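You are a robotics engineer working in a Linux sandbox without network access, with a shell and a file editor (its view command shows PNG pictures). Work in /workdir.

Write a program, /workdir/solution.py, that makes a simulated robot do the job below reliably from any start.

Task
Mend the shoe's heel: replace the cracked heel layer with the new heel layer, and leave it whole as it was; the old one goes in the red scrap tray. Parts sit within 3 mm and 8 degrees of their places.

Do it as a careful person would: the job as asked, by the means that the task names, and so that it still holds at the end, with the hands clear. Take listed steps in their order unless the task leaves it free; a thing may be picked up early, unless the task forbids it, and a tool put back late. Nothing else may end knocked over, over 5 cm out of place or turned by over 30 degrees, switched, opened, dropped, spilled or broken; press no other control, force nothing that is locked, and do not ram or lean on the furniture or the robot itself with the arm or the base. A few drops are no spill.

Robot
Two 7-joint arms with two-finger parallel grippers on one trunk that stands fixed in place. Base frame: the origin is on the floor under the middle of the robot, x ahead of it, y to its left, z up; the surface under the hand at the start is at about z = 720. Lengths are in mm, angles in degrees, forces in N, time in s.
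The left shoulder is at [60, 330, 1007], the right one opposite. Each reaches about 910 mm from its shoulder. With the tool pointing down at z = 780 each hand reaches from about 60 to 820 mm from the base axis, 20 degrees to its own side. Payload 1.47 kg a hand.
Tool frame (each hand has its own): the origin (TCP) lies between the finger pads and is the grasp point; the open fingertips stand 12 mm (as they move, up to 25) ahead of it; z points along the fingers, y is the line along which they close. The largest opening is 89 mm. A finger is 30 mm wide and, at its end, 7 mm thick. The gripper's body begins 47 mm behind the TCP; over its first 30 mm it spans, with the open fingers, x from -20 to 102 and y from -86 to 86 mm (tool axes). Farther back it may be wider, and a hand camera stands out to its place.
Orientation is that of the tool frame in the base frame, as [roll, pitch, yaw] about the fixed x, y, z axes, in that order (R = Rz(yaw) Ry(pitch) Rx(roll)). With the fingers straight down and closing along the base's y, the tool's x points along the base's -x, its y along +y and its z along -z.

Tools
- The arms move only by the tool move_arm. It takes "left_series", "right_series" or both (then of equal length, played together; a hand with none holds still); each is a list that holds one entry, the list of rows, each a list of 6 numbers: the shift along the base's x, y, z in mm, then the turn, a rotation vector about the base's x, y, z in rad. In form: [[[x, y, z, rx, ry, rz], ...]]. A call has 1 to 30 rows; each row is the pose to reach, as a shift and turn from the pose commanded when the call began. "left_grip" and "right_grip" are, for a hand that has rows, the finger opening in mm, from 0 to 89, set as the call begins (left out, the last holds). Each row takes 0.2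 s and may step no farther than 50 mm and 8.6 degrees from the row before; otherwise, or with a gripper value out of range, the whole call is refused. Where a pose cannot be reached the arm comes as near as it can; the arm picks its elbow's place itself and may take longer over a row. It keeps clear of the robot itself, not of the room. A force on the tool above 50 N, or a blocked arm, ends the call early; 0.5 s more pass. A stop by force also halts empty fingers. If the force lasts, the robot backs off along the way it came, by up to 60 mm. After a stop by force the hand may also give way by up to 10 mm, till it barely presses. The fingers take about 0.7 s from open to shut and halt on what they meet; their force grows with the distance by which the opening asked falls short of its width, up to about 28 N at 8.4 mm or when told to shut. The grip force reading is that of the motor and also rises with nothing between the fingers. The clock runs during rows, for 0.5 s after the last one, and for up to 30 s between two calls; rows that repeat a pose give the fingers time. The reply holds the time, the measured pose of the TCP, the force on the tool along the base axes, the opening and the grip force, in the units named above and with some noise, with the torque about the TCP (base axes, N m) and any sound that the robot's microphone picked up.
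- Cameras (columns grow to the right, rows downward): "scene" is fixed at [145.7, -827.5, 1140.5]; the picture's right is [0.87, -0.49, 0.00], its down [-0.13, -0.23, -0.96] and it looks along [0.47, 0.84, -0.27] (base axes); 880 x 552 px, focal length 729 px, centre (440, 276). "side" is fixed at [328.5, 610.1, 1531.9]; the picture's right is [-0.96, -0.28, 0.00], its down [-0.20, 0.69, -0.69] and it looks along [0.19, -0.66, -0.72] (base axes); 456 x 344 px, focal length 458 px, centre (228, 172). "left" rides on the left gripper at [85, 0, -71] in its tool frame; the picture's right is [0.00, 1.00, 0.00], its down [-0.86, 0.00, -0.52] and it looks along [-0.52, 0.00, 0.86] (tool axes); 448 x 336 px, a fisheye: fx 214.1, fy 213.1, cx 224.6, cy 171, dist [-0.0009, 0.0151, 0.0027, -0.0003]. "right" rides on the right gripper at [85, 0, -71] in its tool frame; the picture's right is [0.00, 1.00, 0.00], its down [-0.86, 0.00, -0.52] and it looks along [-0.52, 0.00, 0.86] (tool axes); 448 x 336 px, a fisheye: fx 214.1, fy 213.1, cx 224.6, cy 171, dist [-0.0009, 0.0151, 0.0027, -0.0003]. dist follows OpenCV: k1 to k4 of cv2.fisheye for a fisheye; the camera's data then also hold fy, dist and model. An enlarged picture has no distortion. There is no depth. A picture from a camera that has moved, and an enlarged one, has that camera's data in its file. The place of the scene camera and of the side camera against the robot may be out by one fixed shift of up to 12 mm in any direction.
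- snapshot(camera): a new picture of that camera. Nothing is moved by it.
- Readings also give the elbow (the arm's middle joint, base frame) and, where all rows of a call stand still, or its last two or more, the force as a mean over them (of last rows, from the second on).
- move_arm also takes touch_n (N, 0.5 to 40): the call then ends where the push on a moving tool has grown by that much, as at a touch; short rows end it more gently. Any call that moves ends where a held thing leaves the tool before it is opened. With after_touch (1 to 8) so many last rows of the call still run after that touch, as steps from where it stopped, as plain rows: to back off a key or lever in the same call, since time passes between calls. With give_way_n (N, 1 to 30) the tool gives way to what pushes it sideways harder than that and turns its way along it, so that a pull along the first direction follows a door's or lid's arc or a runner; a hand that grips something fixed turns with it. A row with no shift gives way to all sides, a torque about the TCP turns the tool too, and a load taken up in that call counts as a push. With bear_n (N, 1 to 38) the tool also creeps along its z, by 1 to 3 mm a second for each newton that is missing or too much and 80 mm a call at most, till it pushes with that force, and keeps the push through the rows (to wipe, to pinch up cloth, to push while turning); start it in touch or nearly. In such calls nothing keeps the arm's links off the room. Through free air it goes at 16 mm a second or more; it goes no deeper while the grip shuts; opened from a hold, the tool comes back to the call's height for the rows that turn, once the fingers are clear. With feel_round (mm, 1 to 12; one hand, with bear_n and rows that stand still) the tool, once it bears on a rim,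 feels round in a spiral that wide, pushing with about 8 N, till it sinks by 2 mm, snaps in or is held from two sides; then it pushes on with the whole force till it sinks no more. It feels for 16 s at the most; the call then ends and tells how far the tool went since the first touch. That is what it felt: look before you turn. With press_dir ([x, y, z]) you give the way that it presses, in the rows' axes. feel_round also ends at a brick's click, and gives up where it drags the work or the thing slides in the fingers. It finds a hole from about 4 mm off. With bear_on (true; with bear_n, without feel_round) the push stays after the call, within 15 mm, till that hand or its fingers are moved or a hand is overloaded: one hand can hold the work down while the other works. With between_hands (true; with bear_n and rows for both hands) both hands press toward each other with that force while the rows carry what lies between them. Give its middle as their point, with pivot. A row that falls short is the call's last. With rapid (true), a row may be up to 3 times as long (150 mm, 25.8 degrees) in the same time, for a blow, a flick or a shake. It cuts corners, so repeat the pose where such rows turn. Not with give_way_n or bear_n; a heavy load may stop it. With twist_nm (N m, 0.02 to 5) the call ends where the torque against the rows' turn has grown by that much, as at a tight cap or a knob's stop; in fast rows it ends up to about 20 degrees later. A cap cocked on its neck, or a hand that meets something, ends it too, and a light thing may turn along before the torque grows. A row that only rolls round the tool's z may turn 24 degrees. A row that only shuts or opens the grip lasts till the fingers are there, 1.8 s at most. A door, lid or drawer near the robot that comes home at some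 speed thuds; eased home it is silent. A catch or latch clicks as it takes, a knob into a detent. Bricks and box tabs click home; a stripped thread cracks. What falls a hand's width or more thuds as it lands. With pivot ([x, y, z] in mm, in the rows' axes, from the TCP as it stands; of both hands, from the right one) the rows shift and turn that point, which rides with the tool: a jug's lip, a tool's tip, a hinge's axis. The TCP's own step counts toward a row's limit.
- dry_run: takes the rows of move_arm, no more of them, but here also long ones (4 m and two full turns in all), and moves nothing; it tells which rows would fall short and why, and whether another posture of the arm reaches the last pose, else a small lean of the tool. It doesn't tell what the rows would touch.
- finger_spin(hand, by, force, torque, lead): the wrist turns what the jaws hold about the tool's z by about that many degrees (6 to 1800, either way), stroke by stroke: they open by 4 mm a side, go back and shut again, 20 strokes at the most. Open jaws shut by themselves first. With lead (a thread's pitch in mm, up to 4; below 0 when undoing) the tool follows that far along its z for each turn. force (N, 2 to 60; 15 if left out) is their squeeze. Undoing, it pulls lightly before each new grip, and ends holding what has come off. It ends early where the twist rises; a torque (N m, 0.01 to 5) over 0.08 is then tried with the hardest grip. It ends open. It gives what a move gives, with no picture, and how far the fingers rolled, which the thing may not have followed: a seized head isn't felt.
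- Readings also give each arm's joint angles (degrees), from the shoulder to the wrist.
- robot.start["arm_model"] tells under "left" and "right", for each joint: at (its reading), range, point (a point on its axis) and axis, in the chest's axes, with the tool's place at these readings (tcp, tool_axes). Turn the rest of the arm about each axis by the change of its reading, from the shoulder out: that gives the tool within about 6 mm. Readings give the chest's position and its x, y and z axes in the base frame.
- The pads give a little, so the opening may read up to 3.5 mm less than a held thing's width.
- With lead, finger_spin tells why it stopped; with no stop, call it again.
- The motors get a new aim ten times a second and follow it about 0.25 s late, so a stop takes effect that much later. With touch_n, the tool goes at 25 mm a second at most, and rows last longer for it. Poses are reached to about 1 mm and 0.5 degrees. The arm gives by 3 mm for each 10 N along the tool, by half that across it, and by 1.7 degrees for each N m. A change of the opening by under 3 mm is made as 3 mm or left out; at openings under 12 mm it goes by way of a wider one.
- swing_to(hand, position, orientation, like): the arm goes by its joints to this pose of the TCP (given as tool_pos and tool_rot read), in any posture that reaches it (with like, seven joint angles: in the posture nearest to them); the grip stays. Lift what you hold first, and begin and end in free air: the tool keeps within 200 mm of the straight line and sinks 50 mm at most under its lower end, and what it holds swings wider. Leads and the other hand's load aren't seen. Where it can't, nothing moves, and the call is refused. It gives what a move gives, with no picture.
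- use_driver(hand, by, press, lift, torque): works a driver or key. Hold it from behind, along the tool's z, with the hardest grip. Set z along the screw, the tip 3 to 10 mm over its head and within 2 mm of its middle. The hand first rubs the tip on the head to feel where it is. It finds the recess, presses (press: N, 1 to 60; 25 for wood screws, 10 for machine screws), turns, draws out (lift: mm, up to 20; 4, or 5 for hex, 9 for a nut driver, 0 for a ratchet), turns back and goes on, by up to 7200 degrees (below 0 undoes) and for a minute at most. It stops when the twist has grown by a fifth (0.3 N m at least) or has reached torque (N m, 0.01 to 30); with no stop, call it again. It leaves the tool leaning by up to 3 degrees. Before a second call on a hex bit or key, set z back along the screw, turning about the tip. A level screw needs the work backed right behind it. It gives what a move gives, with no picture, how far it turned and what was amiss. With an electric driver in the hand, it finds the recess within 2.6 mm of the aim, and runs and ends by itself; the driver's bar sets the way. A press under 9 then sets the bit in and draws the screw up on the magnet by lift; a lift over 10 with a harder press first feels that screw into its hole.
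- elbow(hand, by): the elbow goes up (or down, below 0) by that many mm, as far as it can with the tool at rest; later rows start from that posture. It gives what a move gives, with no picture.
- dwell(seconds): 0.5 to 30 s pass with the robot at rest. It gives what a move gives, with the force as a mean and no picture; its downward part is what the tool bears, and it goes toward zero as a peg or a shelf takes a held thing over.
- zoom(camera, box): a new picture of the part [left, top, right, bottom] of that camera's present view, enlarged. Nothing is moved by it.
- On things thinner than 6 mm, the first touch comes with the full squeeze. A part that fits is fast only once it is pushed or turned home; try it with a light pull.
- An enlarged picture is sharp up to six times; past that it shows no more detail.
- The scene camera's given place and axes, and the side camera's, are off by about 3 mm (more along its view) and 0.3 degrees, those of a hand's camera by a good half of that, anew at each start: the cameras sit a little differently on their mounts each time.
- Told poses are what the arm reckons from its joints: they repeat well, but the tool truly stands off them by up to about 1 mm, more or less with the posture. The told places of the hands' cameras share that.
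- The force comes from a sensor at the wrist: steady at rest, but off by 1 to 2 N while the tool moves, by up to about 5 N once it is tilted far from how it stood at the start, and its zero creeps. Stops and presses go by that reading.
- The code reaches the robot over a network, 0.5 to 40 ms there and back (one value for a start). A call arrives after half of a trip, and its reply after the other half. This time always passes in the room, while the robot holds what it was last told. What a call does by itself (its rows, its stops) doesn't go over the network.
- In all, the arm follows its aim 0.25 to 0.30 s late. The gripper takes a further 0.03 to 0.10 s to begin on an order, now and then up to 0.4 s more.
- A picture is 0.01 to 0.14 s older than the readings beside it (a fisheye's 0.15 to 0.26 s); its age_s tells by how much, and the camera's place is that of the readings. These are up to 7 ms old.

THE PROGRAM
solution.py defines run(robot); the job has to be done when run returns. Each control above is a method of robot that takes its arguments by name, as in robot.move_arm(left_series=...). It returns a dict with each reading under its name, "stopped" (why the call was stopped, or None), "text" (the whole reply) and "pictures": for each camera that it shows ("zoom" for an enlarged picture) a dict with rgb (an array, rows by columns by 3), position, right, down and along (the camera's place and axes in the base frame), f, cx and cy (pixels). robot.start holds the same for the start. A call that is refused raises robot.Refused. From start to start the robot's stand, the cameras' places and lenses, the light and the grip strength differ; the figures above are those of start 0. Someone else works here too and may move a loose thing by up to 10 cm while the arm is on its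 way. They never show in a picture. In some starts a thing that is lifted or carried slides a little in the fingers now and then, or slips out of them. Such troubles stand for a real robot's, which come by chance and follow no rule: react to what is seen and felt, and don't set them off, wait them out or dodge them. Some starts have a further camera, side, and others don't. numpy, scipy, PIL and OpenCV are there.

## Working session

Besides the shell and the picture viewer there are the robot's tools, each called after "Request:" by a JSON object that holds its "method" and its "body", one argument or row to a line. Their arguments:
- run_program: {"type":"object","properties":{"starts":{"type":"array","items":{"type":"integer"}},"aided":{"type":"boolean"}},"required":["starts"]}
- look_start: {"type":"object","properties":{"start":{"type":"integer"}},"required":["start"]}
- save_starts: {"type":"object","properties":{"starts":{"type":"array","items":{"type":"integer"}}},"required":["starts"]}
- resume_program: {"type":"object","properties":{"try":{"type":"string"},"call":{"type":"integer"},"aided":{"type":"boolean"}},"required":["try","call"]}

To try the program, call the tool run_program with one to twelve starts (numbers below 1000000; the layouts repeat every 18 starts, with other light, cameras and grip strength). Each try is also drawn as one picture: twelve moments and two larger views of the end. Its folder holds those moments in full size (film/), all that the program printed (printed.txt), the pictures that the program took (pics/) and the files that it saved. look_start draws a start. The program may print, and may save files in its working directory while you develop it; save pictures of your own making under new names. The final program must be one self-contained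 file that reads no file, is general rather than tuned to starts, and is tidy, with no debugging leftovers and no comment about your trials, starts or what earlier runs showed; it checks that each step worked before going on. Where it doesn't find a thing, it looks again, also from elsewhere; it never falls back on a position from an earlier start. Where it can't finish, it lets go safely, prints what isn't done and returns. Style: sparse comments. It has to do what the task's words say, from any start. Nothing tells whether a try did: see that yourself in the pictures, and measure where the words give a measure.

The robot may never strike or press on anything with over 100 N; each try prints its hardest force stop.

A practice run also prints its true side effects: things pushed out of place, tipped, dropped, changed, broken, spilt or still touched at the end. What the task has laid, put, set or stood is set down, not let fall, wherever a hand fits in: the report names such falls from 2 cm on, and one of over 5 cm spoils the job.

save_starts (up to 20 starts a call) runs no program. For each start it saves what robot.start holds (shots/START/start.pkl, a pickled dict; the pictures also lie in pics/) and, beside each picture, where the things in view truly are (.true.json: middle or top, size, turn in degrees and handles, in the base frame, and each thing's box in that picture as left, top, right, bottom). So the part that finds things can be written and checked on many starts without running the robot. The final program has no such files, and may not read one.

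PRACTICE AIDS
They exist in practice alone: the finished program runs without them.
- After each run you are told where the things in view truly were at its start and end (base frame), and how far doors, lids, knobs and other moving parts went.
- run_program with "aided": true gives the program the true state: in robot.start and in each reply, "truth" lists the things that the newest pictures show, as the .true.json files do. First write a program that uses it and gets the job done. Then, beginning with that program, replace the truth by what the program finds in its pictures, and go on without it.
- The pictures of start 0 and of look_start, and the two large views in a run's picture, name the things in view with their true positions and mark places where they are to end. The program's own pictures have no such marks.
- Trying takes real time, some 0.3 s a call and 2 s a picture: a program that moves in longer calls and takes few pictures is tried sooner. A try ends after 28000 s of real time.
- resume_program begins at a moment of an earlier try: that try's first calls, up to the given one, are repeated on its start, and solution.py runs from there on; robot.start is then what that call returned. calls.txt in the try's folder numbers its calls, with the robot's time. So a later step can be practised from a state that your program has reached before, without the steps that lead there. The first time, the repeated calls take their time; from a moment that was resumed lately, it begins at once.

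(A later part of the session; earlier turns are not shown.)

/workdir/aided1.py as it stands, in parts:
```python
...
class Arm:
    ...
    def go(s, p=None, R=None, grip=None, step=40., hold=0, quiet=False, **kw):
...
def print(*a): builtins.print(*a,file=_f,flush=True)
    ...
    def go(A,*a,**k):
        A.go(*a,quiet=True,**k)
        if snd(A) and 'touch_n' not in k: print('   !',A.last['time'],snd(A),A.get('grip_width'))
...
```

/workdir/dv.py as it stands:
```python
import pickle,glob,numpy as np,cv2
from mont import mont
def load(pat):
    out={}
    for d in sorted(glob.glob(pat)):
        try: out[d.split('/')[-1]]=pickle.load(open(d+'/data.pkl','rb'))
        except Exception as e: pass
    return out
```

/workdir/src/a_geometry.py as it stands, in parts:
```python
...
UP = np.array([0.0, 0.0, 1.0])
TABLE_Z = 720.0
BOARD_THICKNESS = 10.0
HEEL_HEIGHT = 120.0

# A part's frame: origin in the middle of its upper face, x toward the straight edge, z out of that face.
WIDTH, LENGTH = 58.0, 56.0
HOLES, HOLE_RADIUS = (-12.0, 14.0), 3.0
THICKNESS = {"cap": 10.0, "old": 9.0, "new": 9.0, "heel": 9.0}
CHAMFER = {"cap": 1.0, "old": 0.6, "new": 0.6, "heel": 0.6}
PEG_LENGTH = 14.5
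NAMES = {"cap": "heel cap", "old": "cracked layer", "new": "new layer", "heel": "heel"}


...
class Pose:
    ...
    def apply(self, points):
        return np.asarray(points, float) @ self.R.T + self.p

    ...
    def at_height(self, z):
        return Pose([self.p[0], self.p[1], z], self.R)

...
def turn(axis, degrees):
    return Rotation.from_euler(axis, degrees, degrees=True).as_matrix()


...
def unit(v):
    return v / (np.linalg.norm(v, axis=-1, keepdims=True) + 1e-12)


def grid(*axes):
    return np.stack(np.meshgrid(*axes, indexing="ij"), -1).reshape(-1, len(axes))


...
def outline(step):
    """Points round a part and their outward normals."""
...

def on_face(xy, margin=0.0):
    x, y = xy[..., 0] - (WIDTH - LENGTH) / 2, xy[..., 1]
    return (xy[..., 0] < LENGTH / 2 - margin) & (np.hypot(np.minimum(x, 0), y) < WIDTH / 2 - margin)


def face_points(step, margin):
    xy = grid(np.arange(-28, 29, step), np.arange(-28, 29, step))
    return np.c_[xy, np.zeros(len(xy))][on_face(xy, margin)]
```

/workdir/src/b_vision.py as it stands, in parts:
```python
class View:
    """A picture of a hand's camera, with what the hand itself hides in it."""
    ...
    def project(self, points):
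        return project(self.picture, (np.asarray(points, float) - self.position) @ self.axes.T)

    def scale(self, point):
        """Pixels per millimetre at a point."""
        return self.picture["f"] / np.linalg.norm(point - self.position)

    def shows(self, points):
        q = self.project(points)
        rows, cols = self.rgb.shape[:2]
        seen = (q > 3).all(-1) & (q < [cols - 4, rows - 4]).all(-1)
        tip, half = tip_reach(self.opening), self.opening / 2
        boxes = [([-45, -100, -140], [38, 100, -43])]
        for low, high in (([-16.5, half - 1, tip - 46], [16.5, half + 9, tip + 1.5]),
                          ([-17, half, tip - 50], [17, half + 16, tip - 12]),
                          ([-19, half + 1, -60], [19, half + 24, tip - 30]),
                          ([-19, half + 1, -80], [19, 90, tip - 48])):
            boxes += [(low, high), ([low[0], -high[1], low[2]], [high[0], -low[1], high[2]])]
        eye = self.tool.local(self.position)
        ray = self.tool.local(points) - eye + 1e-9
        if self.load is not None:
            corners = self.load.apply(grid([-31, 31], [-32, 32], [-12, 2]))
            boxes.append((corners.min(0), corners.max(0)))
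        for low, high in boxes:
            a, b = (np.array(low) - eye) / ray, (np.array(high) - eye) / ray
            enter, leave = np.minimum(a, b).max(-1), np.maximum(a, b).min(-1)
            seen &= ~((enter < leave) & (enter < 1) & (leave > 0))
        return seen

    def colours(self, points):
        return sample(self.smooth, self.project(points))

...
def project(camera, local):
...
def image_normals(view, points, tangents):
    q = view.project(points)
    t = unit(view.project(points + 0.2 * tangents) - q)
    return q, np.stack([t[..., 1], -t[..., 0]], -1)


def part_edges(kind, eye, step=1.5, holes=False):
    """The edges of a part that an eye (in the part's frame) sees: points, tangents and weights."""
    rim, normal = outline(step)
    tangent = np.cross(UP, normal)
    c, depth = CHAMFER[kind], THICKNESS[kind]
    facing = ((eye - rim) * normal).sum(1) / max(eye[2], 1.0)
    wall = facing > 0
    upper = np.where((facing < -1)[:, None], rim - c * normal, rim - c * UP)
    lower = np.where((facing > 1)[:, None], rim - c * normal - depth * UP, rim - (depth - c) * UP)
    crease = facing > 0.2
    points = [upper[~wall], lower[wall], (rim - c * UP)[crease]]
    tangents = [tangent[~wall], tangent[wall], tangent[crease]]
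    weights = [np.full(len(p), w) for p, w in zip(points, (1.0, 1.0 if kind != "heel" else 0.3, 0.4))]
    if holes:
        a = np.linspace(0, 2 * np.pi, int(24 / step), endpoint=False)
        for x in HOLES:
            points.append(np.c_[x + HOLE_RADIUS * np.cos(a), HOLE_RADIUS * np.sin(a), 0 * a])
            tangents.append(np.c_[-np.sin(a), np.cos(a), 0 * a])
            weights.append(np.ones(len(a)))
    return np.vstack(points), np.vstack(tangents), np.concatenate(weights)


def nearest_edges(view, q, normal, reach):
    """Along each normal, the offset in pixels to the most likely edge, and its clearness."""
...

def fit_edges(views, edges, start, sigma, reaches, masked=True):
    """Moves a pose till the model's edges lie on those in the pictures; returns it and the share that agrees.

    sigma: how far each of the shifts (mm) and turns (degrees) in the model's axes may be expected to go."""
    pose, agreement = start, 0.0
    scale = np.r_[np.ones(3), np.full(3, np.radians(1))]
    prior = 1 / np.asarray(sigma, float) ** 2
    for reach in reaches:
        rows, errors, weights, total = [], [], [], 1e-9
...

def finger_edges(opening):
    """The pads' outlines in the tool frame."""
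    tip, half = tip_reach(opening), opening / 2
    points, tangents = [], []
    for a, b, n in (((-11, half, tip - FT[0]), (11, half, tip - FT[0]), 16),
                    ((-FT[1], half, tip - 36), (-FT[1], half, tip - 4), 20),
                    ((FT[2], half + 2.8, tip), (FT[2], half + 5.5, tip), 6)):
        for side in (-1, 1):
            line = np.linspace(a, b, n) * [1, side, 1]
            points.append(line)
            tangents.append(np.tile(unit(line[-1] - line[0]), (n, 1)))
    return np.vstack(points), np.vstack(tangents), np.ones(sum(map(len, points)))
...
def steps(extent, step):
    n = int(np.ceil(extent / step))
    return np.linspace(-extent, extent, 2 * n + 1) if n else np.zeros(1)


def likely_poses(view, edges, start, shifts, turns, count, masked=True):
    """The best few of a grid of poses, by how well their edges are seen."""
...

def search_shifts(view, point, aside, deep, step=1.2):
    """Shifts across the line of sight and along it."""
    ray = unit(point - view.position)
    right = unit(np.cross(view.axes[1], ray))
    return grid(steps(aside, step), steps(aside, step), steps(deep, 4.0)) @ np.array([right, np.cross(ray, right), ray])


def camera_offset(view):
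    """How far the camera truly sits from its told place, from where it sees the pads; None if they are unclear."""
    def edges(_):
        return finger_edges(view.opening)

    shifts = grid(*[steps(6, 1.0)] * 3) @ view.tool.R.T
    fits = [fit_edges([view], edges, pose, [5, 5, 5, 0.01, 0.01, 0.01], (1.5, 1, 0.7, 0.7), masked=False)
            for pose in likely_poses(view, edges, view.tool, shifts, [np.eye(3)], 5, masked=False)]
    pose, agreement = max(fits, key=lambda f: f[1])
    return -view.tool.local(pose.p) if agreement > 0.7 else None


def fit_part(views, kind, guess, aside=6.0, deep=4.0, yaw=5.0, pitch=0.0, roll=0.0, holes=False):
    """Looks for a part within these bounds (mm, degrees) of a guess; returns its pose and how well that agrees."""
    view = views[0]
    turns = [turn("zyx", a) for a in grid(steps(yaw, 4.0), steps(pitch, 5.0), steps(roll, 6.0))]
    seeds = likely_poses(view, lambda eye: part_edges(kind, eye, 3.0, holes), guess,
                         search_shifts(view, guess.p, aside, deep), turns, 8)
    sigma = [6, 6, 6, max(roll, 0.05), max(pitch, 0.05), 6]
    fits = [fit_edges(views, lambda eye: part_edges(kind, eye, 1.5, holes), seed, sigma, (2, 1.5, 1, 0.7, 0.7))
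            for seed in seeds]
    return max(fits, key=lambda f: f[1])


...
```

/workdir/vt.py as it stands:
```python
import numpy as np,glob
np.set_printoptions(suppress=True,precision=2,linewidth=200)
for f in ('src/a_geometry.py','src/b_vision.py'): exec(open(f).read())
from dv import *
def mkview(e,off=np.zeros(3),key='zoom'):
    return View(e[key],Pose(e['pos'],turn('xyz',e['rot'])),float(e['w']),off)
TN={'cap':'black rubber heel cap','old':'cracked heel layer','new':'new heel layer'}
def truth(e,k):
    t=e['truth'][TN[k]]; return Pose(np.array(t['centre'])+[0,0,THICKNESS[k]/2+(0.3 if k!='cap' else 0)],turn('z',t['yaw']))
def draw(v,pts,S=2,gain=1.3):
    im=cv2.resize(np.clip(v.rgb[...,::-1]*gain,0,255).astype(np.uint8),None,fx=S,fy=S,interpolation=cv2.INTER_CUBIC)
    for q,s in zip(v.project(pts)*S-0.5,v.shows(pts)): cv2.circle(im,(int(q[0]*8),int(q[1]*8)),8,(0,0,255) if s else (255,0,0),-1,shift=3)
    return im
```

View /workdir/m.png

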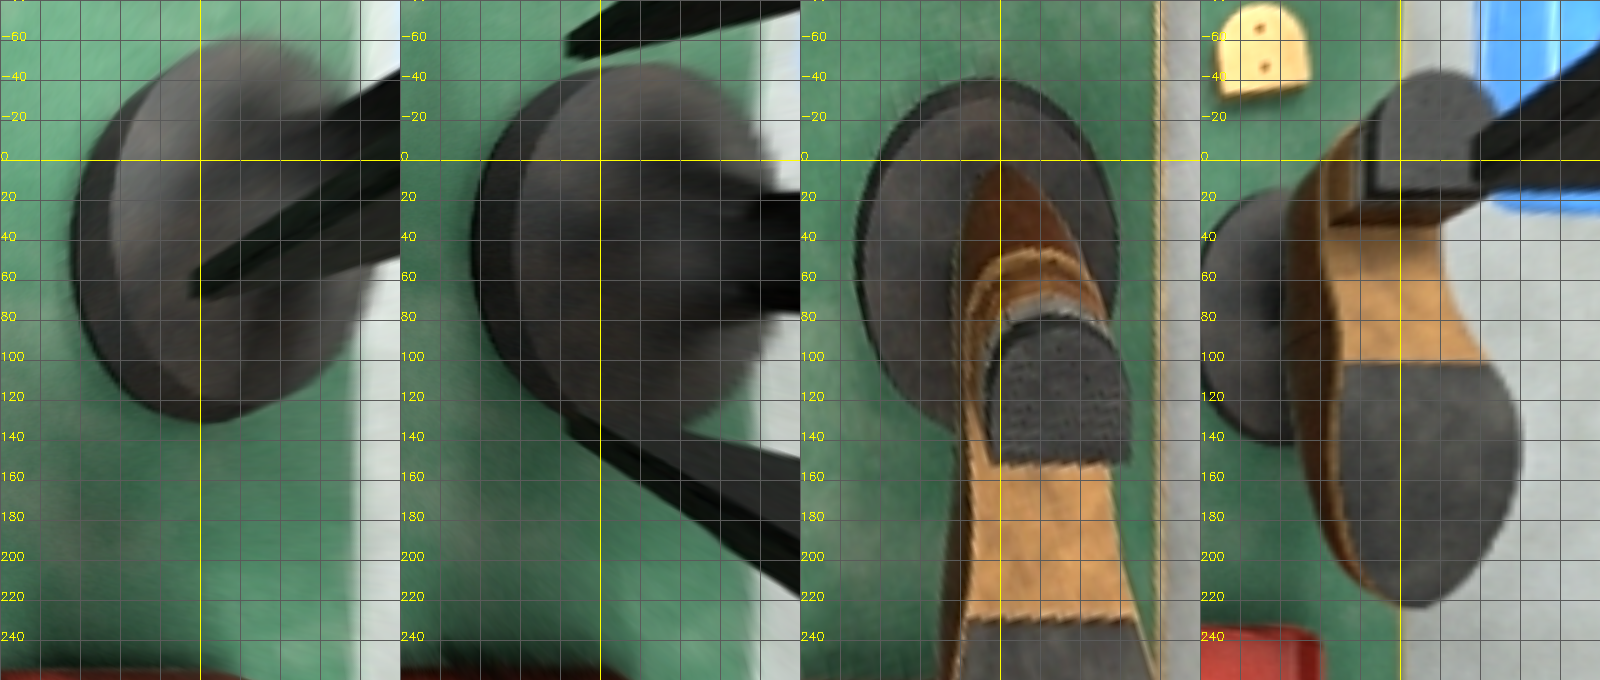

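```bash
cd /workdir && python3 - <<'E'
s=open('src/b_vision.py').read()
s=s.replace('''        seen = (q > 3).all(-1) & (q < [cols - 4, rows - 4]).all(-1)
''','''        seen = (q > 3).all(-1) & (q < [cols - 4, rows - 4]).all(-1)
        seen &= unit(points - self.position) @ self.axes[2] > 0.45
''')
s=s.replace('''    rim, normal = outline(step)
    tangent = np.cross(UP, normal)
    c, depth = CHAMFER[kind], THICKNESS[kind]
''','''    c, depth = CHAMFER[kind], THICKNESS[kind]
    if eye[2] < -depth / 2:
        over = turned_over(kind)
        points, tangents, weights = part_edges(kind, over.local(eye), step)
        return over.apply(points), tangents @ over.R.T, weights
    rim, normal = outline(step)
    tangent = np.cross(UP, normal)
''')
s=s.replace('''    if holes:
        a = np.linspace(0, 2 * np.pi, int(24 / step), endpoint=False)
        for x in HOLES:
            points.append(np.c_[x + HOLE_RADIUS * np.cos(a), HOLE_RADIUS * np.sin(a), 0 * a])
            tangents.append(np.c_[-np.sin(a), np.cos(a), 0 * a])
            weights.append(np.ones(len(a)))
''','')
s=s.replace("def part_edges(kind, eye, step=1.5, holes=False):","def part_edges(kind, eye, step):")
i=s.index('def fit_part(')
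s=s[:i]+'''def fit_part(view, kind, guess, aside=6.0, deep=4.0, yaw=5.0, pitch=0.0, roll=0.0, squeeze=1.0):
    """Looks for a part within these bounds (mm, degrees) of a guess; returns its pose and how well that agrees."""
    def edges(step):
        def seen_from(eye):
            points, tangents, weights = part_edges(kind, eye, step)
            return points * squeeze, tangents, weights
        return seen_from

    coarse = 2.0 if max(pitch, roll) > 20 else 1.0
    turns = [turn("zyx", a) for a in grid(steps(yaw, 4 * coarse), steps(pitch, 5 * coarse), steps(roll, 5 * coarse))]
    seeds = likely_poses(view, edges(3.0), guess, search_shifts(view, guess.p, aside, deep, coarse), turns, 10)
    sigma = [6, 6, 6, max(roll, 0.05), max(pitch, 0.05), 6]
    return max((fit_edges(view, edges(1.5), seed, sigma, (2 * coarse, 2, 1.5, 1, 0.7, 0.7)) for seed in seeds),
               key=lambda f: f[1])
'''
s=s.replace("def search_shifts(view, point, aside, deep, step=1.2):","def search_shifts(view, point, aside, deep, coarse):")
s=s.replace('''    return grid(steps(aside, step), steps(aside, step), steps(deep, 4.0)) @ np.array([right, np.cross(ray, right), ray])''','''    across = steps(aside, 1.2 * coarse)
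    along = steps(deep, coarse * np.linalg.norm(point - view.position) / 35)
    return grid(across, across, along) @ np.array([right, np.cross(ray, right), ray])''')
i=s.index('def fit_edges('); j=s.index('def finger_edges(')
s=s[:i]+'''def fit_edges(view, edges, start, sigma, reaches, masked=True):
    """Moves a pose till the model's edges lie on those in the picture; returns it and the share that agrees.

    sigma: how far each of the shifts (mm) and turns (degrees) in the model's axes may be expected to go."""
    pose, agreement = start, 0.0
    prior = 1 / np.asarray(sigma, float) ** 2
    for reach in reaches:
        local, tangent, weight = edges(pose.local(view.position))
        seen = view.shows(pose.apply(local)) if masked else np.ones(len(local), bool)
        if seen.mean() < 0.4:
            return pose, 0.0
        local, tangent, weight = local[seen], tangent[seen], weight[seen]
        points, px = pose.apply(local), view.scale(pose.p)
        q, normal = image_normals(view, points, tangent @ pose.R.T)
        offset, clear = nearest_edges(view, q, normal, max(reach * px, 1.5))
        slope = np.stack([((view.project(points + 0.1 * e) - q) * normal).sum(1) for e in pose.R.T], 1) * 10 / px
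        rows, errors = np.c_[slope, np.radians(np.cross(local, slope))], offset / px
        gone = np.r_[pose.R.T @ (pose.p - start.p), Rotation.from_matrix(start.R.T @ pose.R).as_rotvec(degrees=True)]
        change = np.zeros(6)
        for _ in range(5):
            w = 4 * weight * clear / (1 + ((errors - rows @ change) / (0.3 * reach)) ** 2) ** 1.5
            change = np.linalg.solve(rows.T * w @ rows + np.diag(prior), rows.T * w @ errors - prior * gone)
        pose = pose * Pose(change[:3], Rotation.from_rotvec(change[3:], degrees=True).as_matrix())
        agreement = (weight * clear * np.exp(-0.5 * ((errors - rows @ change) / 0.3) ** 2)).sum() / weight.sum()
    return pose, agreement


'''+s[j:]
s=s.replace("fit_edges([view], edges, pose,","fit_edges(view, edges, pose,")
open('src/b_vision.py','w').write(s)
s=open('src/a_geometry.py').read()
s=s.replace('''def on_face(''','''def turned_over(kind):
    return Pose(-THICKNESS[kind] * UP, turn("x", 180))


def on_face(''')
open('src/a_geometry.py','w').write(s)
E
cat > src/c_search.py <<'E'


def is_green(rgb):
    r, g, b = np.moveaxis(rgb, -1, 0)
    return (g > 1.2 * r + 4) & (g > 1.03 * b) & (g > 25)


def is_red(rgb):
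    r, g, b = np.moveaxis(rgb, -1, 0)
    return (r > 2.1 * g + 10) & (r > 1.8 * b) & (b > 0.6 * g)


def colour_gap(rgb, green, kind):
    """How unlike a colour is to a part's, both taken against the board's green; shade counts less than hue."""
    d = np.log((rgb + 2) / (green + 2) / COLOURS[kind])
    shade = d.mean(-1, keepdims=True)
    return np.hypot(shade[..., 0] / 0.35, np.linalg.norm(d - shade, axis=-1) / 0.09)


def face_colour(view, pose):
    points = pose.apply(face_points(4, 4))
    seen = view.shows(points)
    return np.median(view.colours(points[seen] if seen.sum() > 10 else points), 0)


def top_view(view, area, z):
    """The picture as seen from straight above at one height: places, colours and what is in sight."""
    xs, ys = (np.arange(low, high, MAP_STEP) for low, high in zip(*area))
    points = grid(xs, ys, [z]).reshape(len(xs), len(ys), 3)
    return points, view.colours(points), view.shows(points)


def rectangles(points, mask, seen):
    """The mask's patches, largest first: pose (x along the long side), size and whether it is wholly in sight."""
    mask = cv2.morphologyEx((mask & seen).astype(np.uint8), cv2.MORPH_OPEN, np.ones((3, 3), np.uint8))
    count, labels, stats, _ = cv2.connectedComponentsWithStats(mask)
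    by_hidden = cv2.dilate((~seen).astype(np.uint8), np.ones((5, 5), np.uint8)) > 0
    for i in sorted(range(1, count), key=lambda i: -stats[i, cv2.CC_STAT_AREA])[:3]:
        patch = labels == i
        centre, size, angle = cv2.minAreaRect(points[patch][:, :2].astype(np.float32))
        pose = Pose([*centre, points[0, 0, 2]], turn("z", angle if size[0] > size[1] else angle + 90))
        yield pose, np.sort(size)[::-1], (patch & by_hidden).sum() < 20


def find_board(view):
    """The board's pose, size and colour, or None."""
    points, rgb, seen = top_view(view, WORKSPACE, TABLE_Z + BOARD_THICKNESS)
    green = is_green(rgb) & seen
    for pose, size, _ in rectangles(points, green, seen):
        if size[0] > 300 and size[1] > 150:
            return pose, size, np.median(rgb[green], 0)
    return None


def find_tray(view, area, z):
    points, rgb, seen = top_view(view, area, z + TRAY_SIZE[2] / 2)
    for pose, size, whole in rectangles(points, is_red(rgb), seen):
        if whole and (abs(size - TRAY_SIZE[:2] - 8) < 22).all():
            return pose.at_height(z)
    return None


def part_candidates(view, kind, green, area, z, count=3):
    """Where something of a part's outline and colour may lie at this height: (score, pose), best first."""
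    points, rgb, seen = top_view(view, area, z)
    image = np.log(cv2.GaussianBlur(rgb, (0, 0), 0.8) + 25)
    gx, gy = np.gradient(image, axis=0), np.gradient(image, axis=1)
    pad = int(45 / MAP_STEP)
    edges = []
    for a in np.radians(np.arange(0, 180, 15)):
        across = np.linalg.norm(gx * np.cos(a) + gy * np.sin(a), axis=2)
        along = np.linalg.norm(gy * np.cos(a) - gx * np.sin(a), axis=2)
        s = np.maximum(across - 1.5 * along, 0).astype(np.float32)
        edges.append(np.pad(np.where(seen, s / (s + 0.05), np.float32(0.2)), pad))
    rim, normal = outline(3.0)
    yaws, scores = np.arange(0, 360, 8), []
    for yaw in yaws:
        cells = np.round((rim @ turn("z", yaw).T)[:, :2] / MAP_STEP).astype(int) + pad
        ways = np.round((np.degrees(np.arctan2(normal[:, 1], normal[:, 0])) + yaw) / 15).astype(int) % 12
        scores.append(sum(edges[w][i:i + seen.shape[0], j:j + seen.shape[1]] for (i, j), w in zip(cells, ways)))
    likeness = np.exp(-0.5 * (colour_gap(rgb, green, kind) / 3) ** 2) * seen
    score = np.max(scores, 0) / len(rim) * cv2.blur(likeness, (int(40 / MAP_STEP) | 1,) * 2)
    found = []
    for _ in range(count):
        cell = np.unravel_index(score.argmax(), score.shape)
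        found.append((score[cell], Pose(points[cell], turn("z", yaws[np.argmax([s[cell] for s in scores])]))))
        score[np.linalg.norm(points - points[cell], axis=2) < 15] = 0
    return found
E
python3 - <<'E'
s=open('/workdir/src/a_geometry.py').read()
s=s.replace('''HEEL_HEIGHT = 120.0
''','''HEEL_HEIGHT = 120.0
TRAY_SIZE, TRAY_FLOOR = np.array([130.0, 110.0, 28.0]), 4.0
WORKSPACE = ((200, -520), (760, 520))
MAP_STEP = 2.0
''')
s=s.replace('''PEG_LENGTH = 14.5
''','''PEG_LENGTH = 14.5
COLOURS = {"cap": (0.74, 0.48, 0.6), "old": (1.6, 1.0, 1.18), "new": (2.8, 1.47, 1.23), "heel": (2.0, 0.91, 0.75)}
''')
open('/workdir/src/a_geometry.py','w').write(s)
E
sed -i "s#'src/b_vision.py')#'src/b_vision.py','src/c_search.py')#" vt.py
cat > t4.py <<'E'
from vt import *
import pickle,json,time
for i in range(18):
    s=pickle.load(open(f'shots/{i}/start.pkl','rb'))
    T={t['name']:t for t in json.load(open(f'shots/{i}/pics/000_left.true.json'))['things']}
    for side in ('left','right'):
        v=View(s['pictures'][side],Pose(s[side+'_tool_pos'],turn('xyz',s[side+'_tool_rot'])),89,np.zeros(3))
        t0=time.time()
        b=find_board(v)
        if b is None: print(i,side,'no board'); continue
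        pose,size,green=b
        area=(pose.p[:2]-[220,390],pose.p[:2]+[220,390])
        tr=find_tray(v,area,730)
        out=f'{i} {side[0]} board {np.round(pose.p[:2]-T["green work board"]["centre"][:2])} {np.round(size)} tray '+('None' if tr is None else f'{np.round(tr.p[:2]-T["red scrap tray"]["centre"][:2])} {tr.yaw%180:.0f}')
        for k,z in (('cap',869),('new',743)):
            c=part_candidates(v,k,green,area,z)
            t=T[TN[k]]
            out+=f' | {k} {np.round(c[0][1].p[:2]-t["centre"][:2])} {(c[0][1].yaw-t["yaw"]+180)%360-180:.0f} s {c[0][0]:.2f} {c[1][0]:.2f}'
        print(out,f'{time.time()-t0:.1f}')
E
python3 t4.py
```

```text
0 l board [-0. -1.] [602. 264.] tray [ 6. -4.] 0 | cap [-6.  1.] 2 s 0.63 0.40 | new [ 2. -0.] 2 s 0.72 0.36 0.6
0 r board [-2.  0.] [600. 260.] tray [ 2. -2.] 0 | cap [-8. -2.] 2 s 0.42 0.41 | new [0. 1.] 2 s 0.74 0.43 0.6
1 l board [ 2. -2.] [604. 264.] tray [ 7. -5.] 0 | cap [-2.  2.] 2 s 0.74 0.41 | new [ 4. -1.] 2 s 0.77 0.38 0.6
1 r board [-5. -6.] [600. 262.] tray [-1. -6.] 0 | cap [-7. -6.] 2 s 0.62 0.41 | new [-5. -5.] 2 s 0.73 0.36 0.6
2 l board [-4.  6.] [596. 260.] tray [-0.  4.] 0 | cap [-8.  4.] 2 s 0.65 0.46 | new [-2.  3.] 2 s 0.76 0.36 0.6
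2 r board [-1.  2.] [612. 266.] tray [-0. -4.] 0 | cap [-1.  2.] 2 s 0.63 0.39 | new [-1.  7.] 2 s 0.72 0.37 0.6
3 l board [-0. -0.] [596. 260.] tray [ 4. -2.] 0 | cap [-6. -0.] 2 s 0.72 0.41 | new [-0. -3.] 2 s 0.76 0.36 0.6
3 r board [-1.  1.] [599. 261.] tray [ 4. -0.] 0 | cap [-1. -1.] 2 s 0.58 0.40 | new [1. 2.] 2 s 0.72 0.39 0.6
4 l board [-2.  1.] [602. 264.] tray [ 4. -3.] 0 | cap [-6.  1.] 2 s 0.70 0.41 | new [-0. -0.] 2 s 0.77 0.37 0.6
4 r board [-4.  0.] [601. 262.] tray [4. 0.] 0 | cap [-8. -4.] -6 s 0.60 0.40 | new [-4. -1.] 2 s 0.72 0.35 0.6
5 l board [-1.  2.] [600. 262.] tray [ 1. -2.] 0 | cap [-7.  0.] 2 s 0.68 0.44 | new [-1. -1.] 2 s 0.76 0.38 0.6
5 r board [-3.  1.] [602. 262.] tray [ 2. -2.] 0 | cap [-3. -1.] 2 s 0.60 0.46 | new [-3. -0.] 2 s 0.75 0.42 0.6
6 l board [-0.  3.] [598. 260.] tray [5. 1.] 0 | cap [-6.  3.] 2 s 0.70 0.40 | new [2. 2.] 2 s 0.76 0.36 0.6
6 r board [1. 1.] [598. 262.] tray [5. 0.] 0 | cap [-1. -1.] 2 s 0.62 0.41 | new [1. 0.] 2 s 0.75 0.41 0.6
7 l board [-1.  2.] [600. 262.] tray [ 5. -2.] 0 | cap [-5.  4.] 2 s 0.69 0.42 | new [1. 1.] 2 s 0.78 0.38 0.6
7 r board [ 1. -1.] [602. 262.] tray [ 5. -4.] 0 | cap [-1. -1.] 2 s 0.61 0.41 | new [ 1. -0.] 2 s 0.73 0.40 0.6
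8 l board [-2.  3.] [594. 260.] tray [ 3. -0.] 0 | cap [-4.  1.] 2 s 0.70 0.41 | new [-0. -0.] 2 s 0.79 0.40 0.6
8 r board [2. 0.] [604. 263.] tray [ 4. -3.] 0 | cap [2. 0.] 2 s 0.57 0.46 | new [4. 1.] 2 s 0.69 0.41 0.6
9 l board [-1.  2.] [600. 262.] tray [-0. -3.] 0 | cap [-5.  2.] 2 s 0.70 0.41 | new [1. 1.] 2 s 0.78 0.40 0.6
9 r board [-1.  3.] [610. 266.] tray [-1. -1.] 0 | cap [1. 3.] -6 s 0.60 0.39 | new [-1.  8.] -94 s 0.62 0.42 0.6
10 l board [-4. -1.] [598. 260.] tray [-0. -5.] 0 | cap [-8.  1.] 2 s 0.66 0.43 | new [-4. -2.] 2 s 0.76 0.38 0.6
10 r board [-1. -3.] [602. 263.] tray [ 2. -4.] 0 | cap [-1. -3.] 2 s 0.65 0.44 | new [1. 0.] 2 s 0.77 0.42 0.6
11 l board [-0.  7.] [594. 260.] tray [3. 6.] 0 | cap [-4.  7.] 2 s 0.71 0.41 | new [-0.  4.] 2 s 0.78 0.38 0.6
11 r board [-1.  2.] [604. 263.] tray None | cap [-1. -0.] 2 s 0.60 0.39 | new [-1.  3.] 2 s 0.71 0.38 0.6
12 l board [3. 1.] [598. 262.] tray [ 8. -2.] 0 | cap [-1.  3.] 2 s 0.71 0.43 | new [ 5. -0.] 2 s 0.77 0.37 0.6
12 r board [-2.  2.] [606. 265.] tray [ 2. -2.] 0 | cap [-2.  2.] 2 s 0.60 0.43 | new [-0.  5.] 2 s 0.72 0.44 0.6
13 l board [ 2. -4.] [604. 264.] tray [ 2. -8.] 0 | cap [-2. -2.] 2 s 0.64 0.39 | new [ 2. -3.] 2 s 0.79 0.41 0.6
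13 r board [-1.  0.] [604. 262.] tray [ 2. -1.] 0 | cap [-1. -2.] 2 s 0.62 0.39 | new [-1.  1.] 2 s 0.73 0.40 0.6
14 l board [-0.  4.] [596. 260.] tray [3. 1.] 0 | cap [-6.  2.] 2 s 0.63 0.46 | new [2. 1.] 2 s 0.75 0.39 0.6
14 r board [-0.  1.] [602. 264.] tray [ 3. -1.] 0 | cap [-2.  1.] 2 s 0.59 0.44 | new [-0.  4.] 2 s 0.72 0.41 0.6
15 l board [1. 0.] [604. 266.] tray [ 3. -4.] 0 | cap [-5.  0.] 2 s 0.62 0.47 | new [1. 1.] 2 s 0.75 0.39 0.6
15 r board [-0.  1.] [602. 264.] tray [ 3. -1.] 0 | cap [-2.  1.] 2 s 0.62 0.45 | new [-0.  2.] 2 s 0.74 0.42 0.6
16 l board [-1. -0.] [592. 258.] tray [-0. -1.] 0 | cap [-7.  2.] 2 s 0.64 0.41 | new [-1. -3.] 2 s 0.76 0.37 0.6
16 r board [-1. -1.] [602. 262.] tray [ 3. -4.] 0 | cap [-1. -1.] 2 s 0.61 0.47 | new [-1.  0.] 2 s 0.73 0.42 0.6
17 l board [-2.  4.] [596. 260.] tray [ 2. -1.] 0 | cap [-6.  2.] 2 s 0.68 0.48 | new [-0.  3.] 2 s 0.76 0.40 0.6
17 r board [-2.  3.] [602. 260.] tray [1. 0.] 0 | cap [-2.  1.] 2 s 0.62 0.44 | new [-0.  6.] 2 s 0.74 0.42 0.6
```

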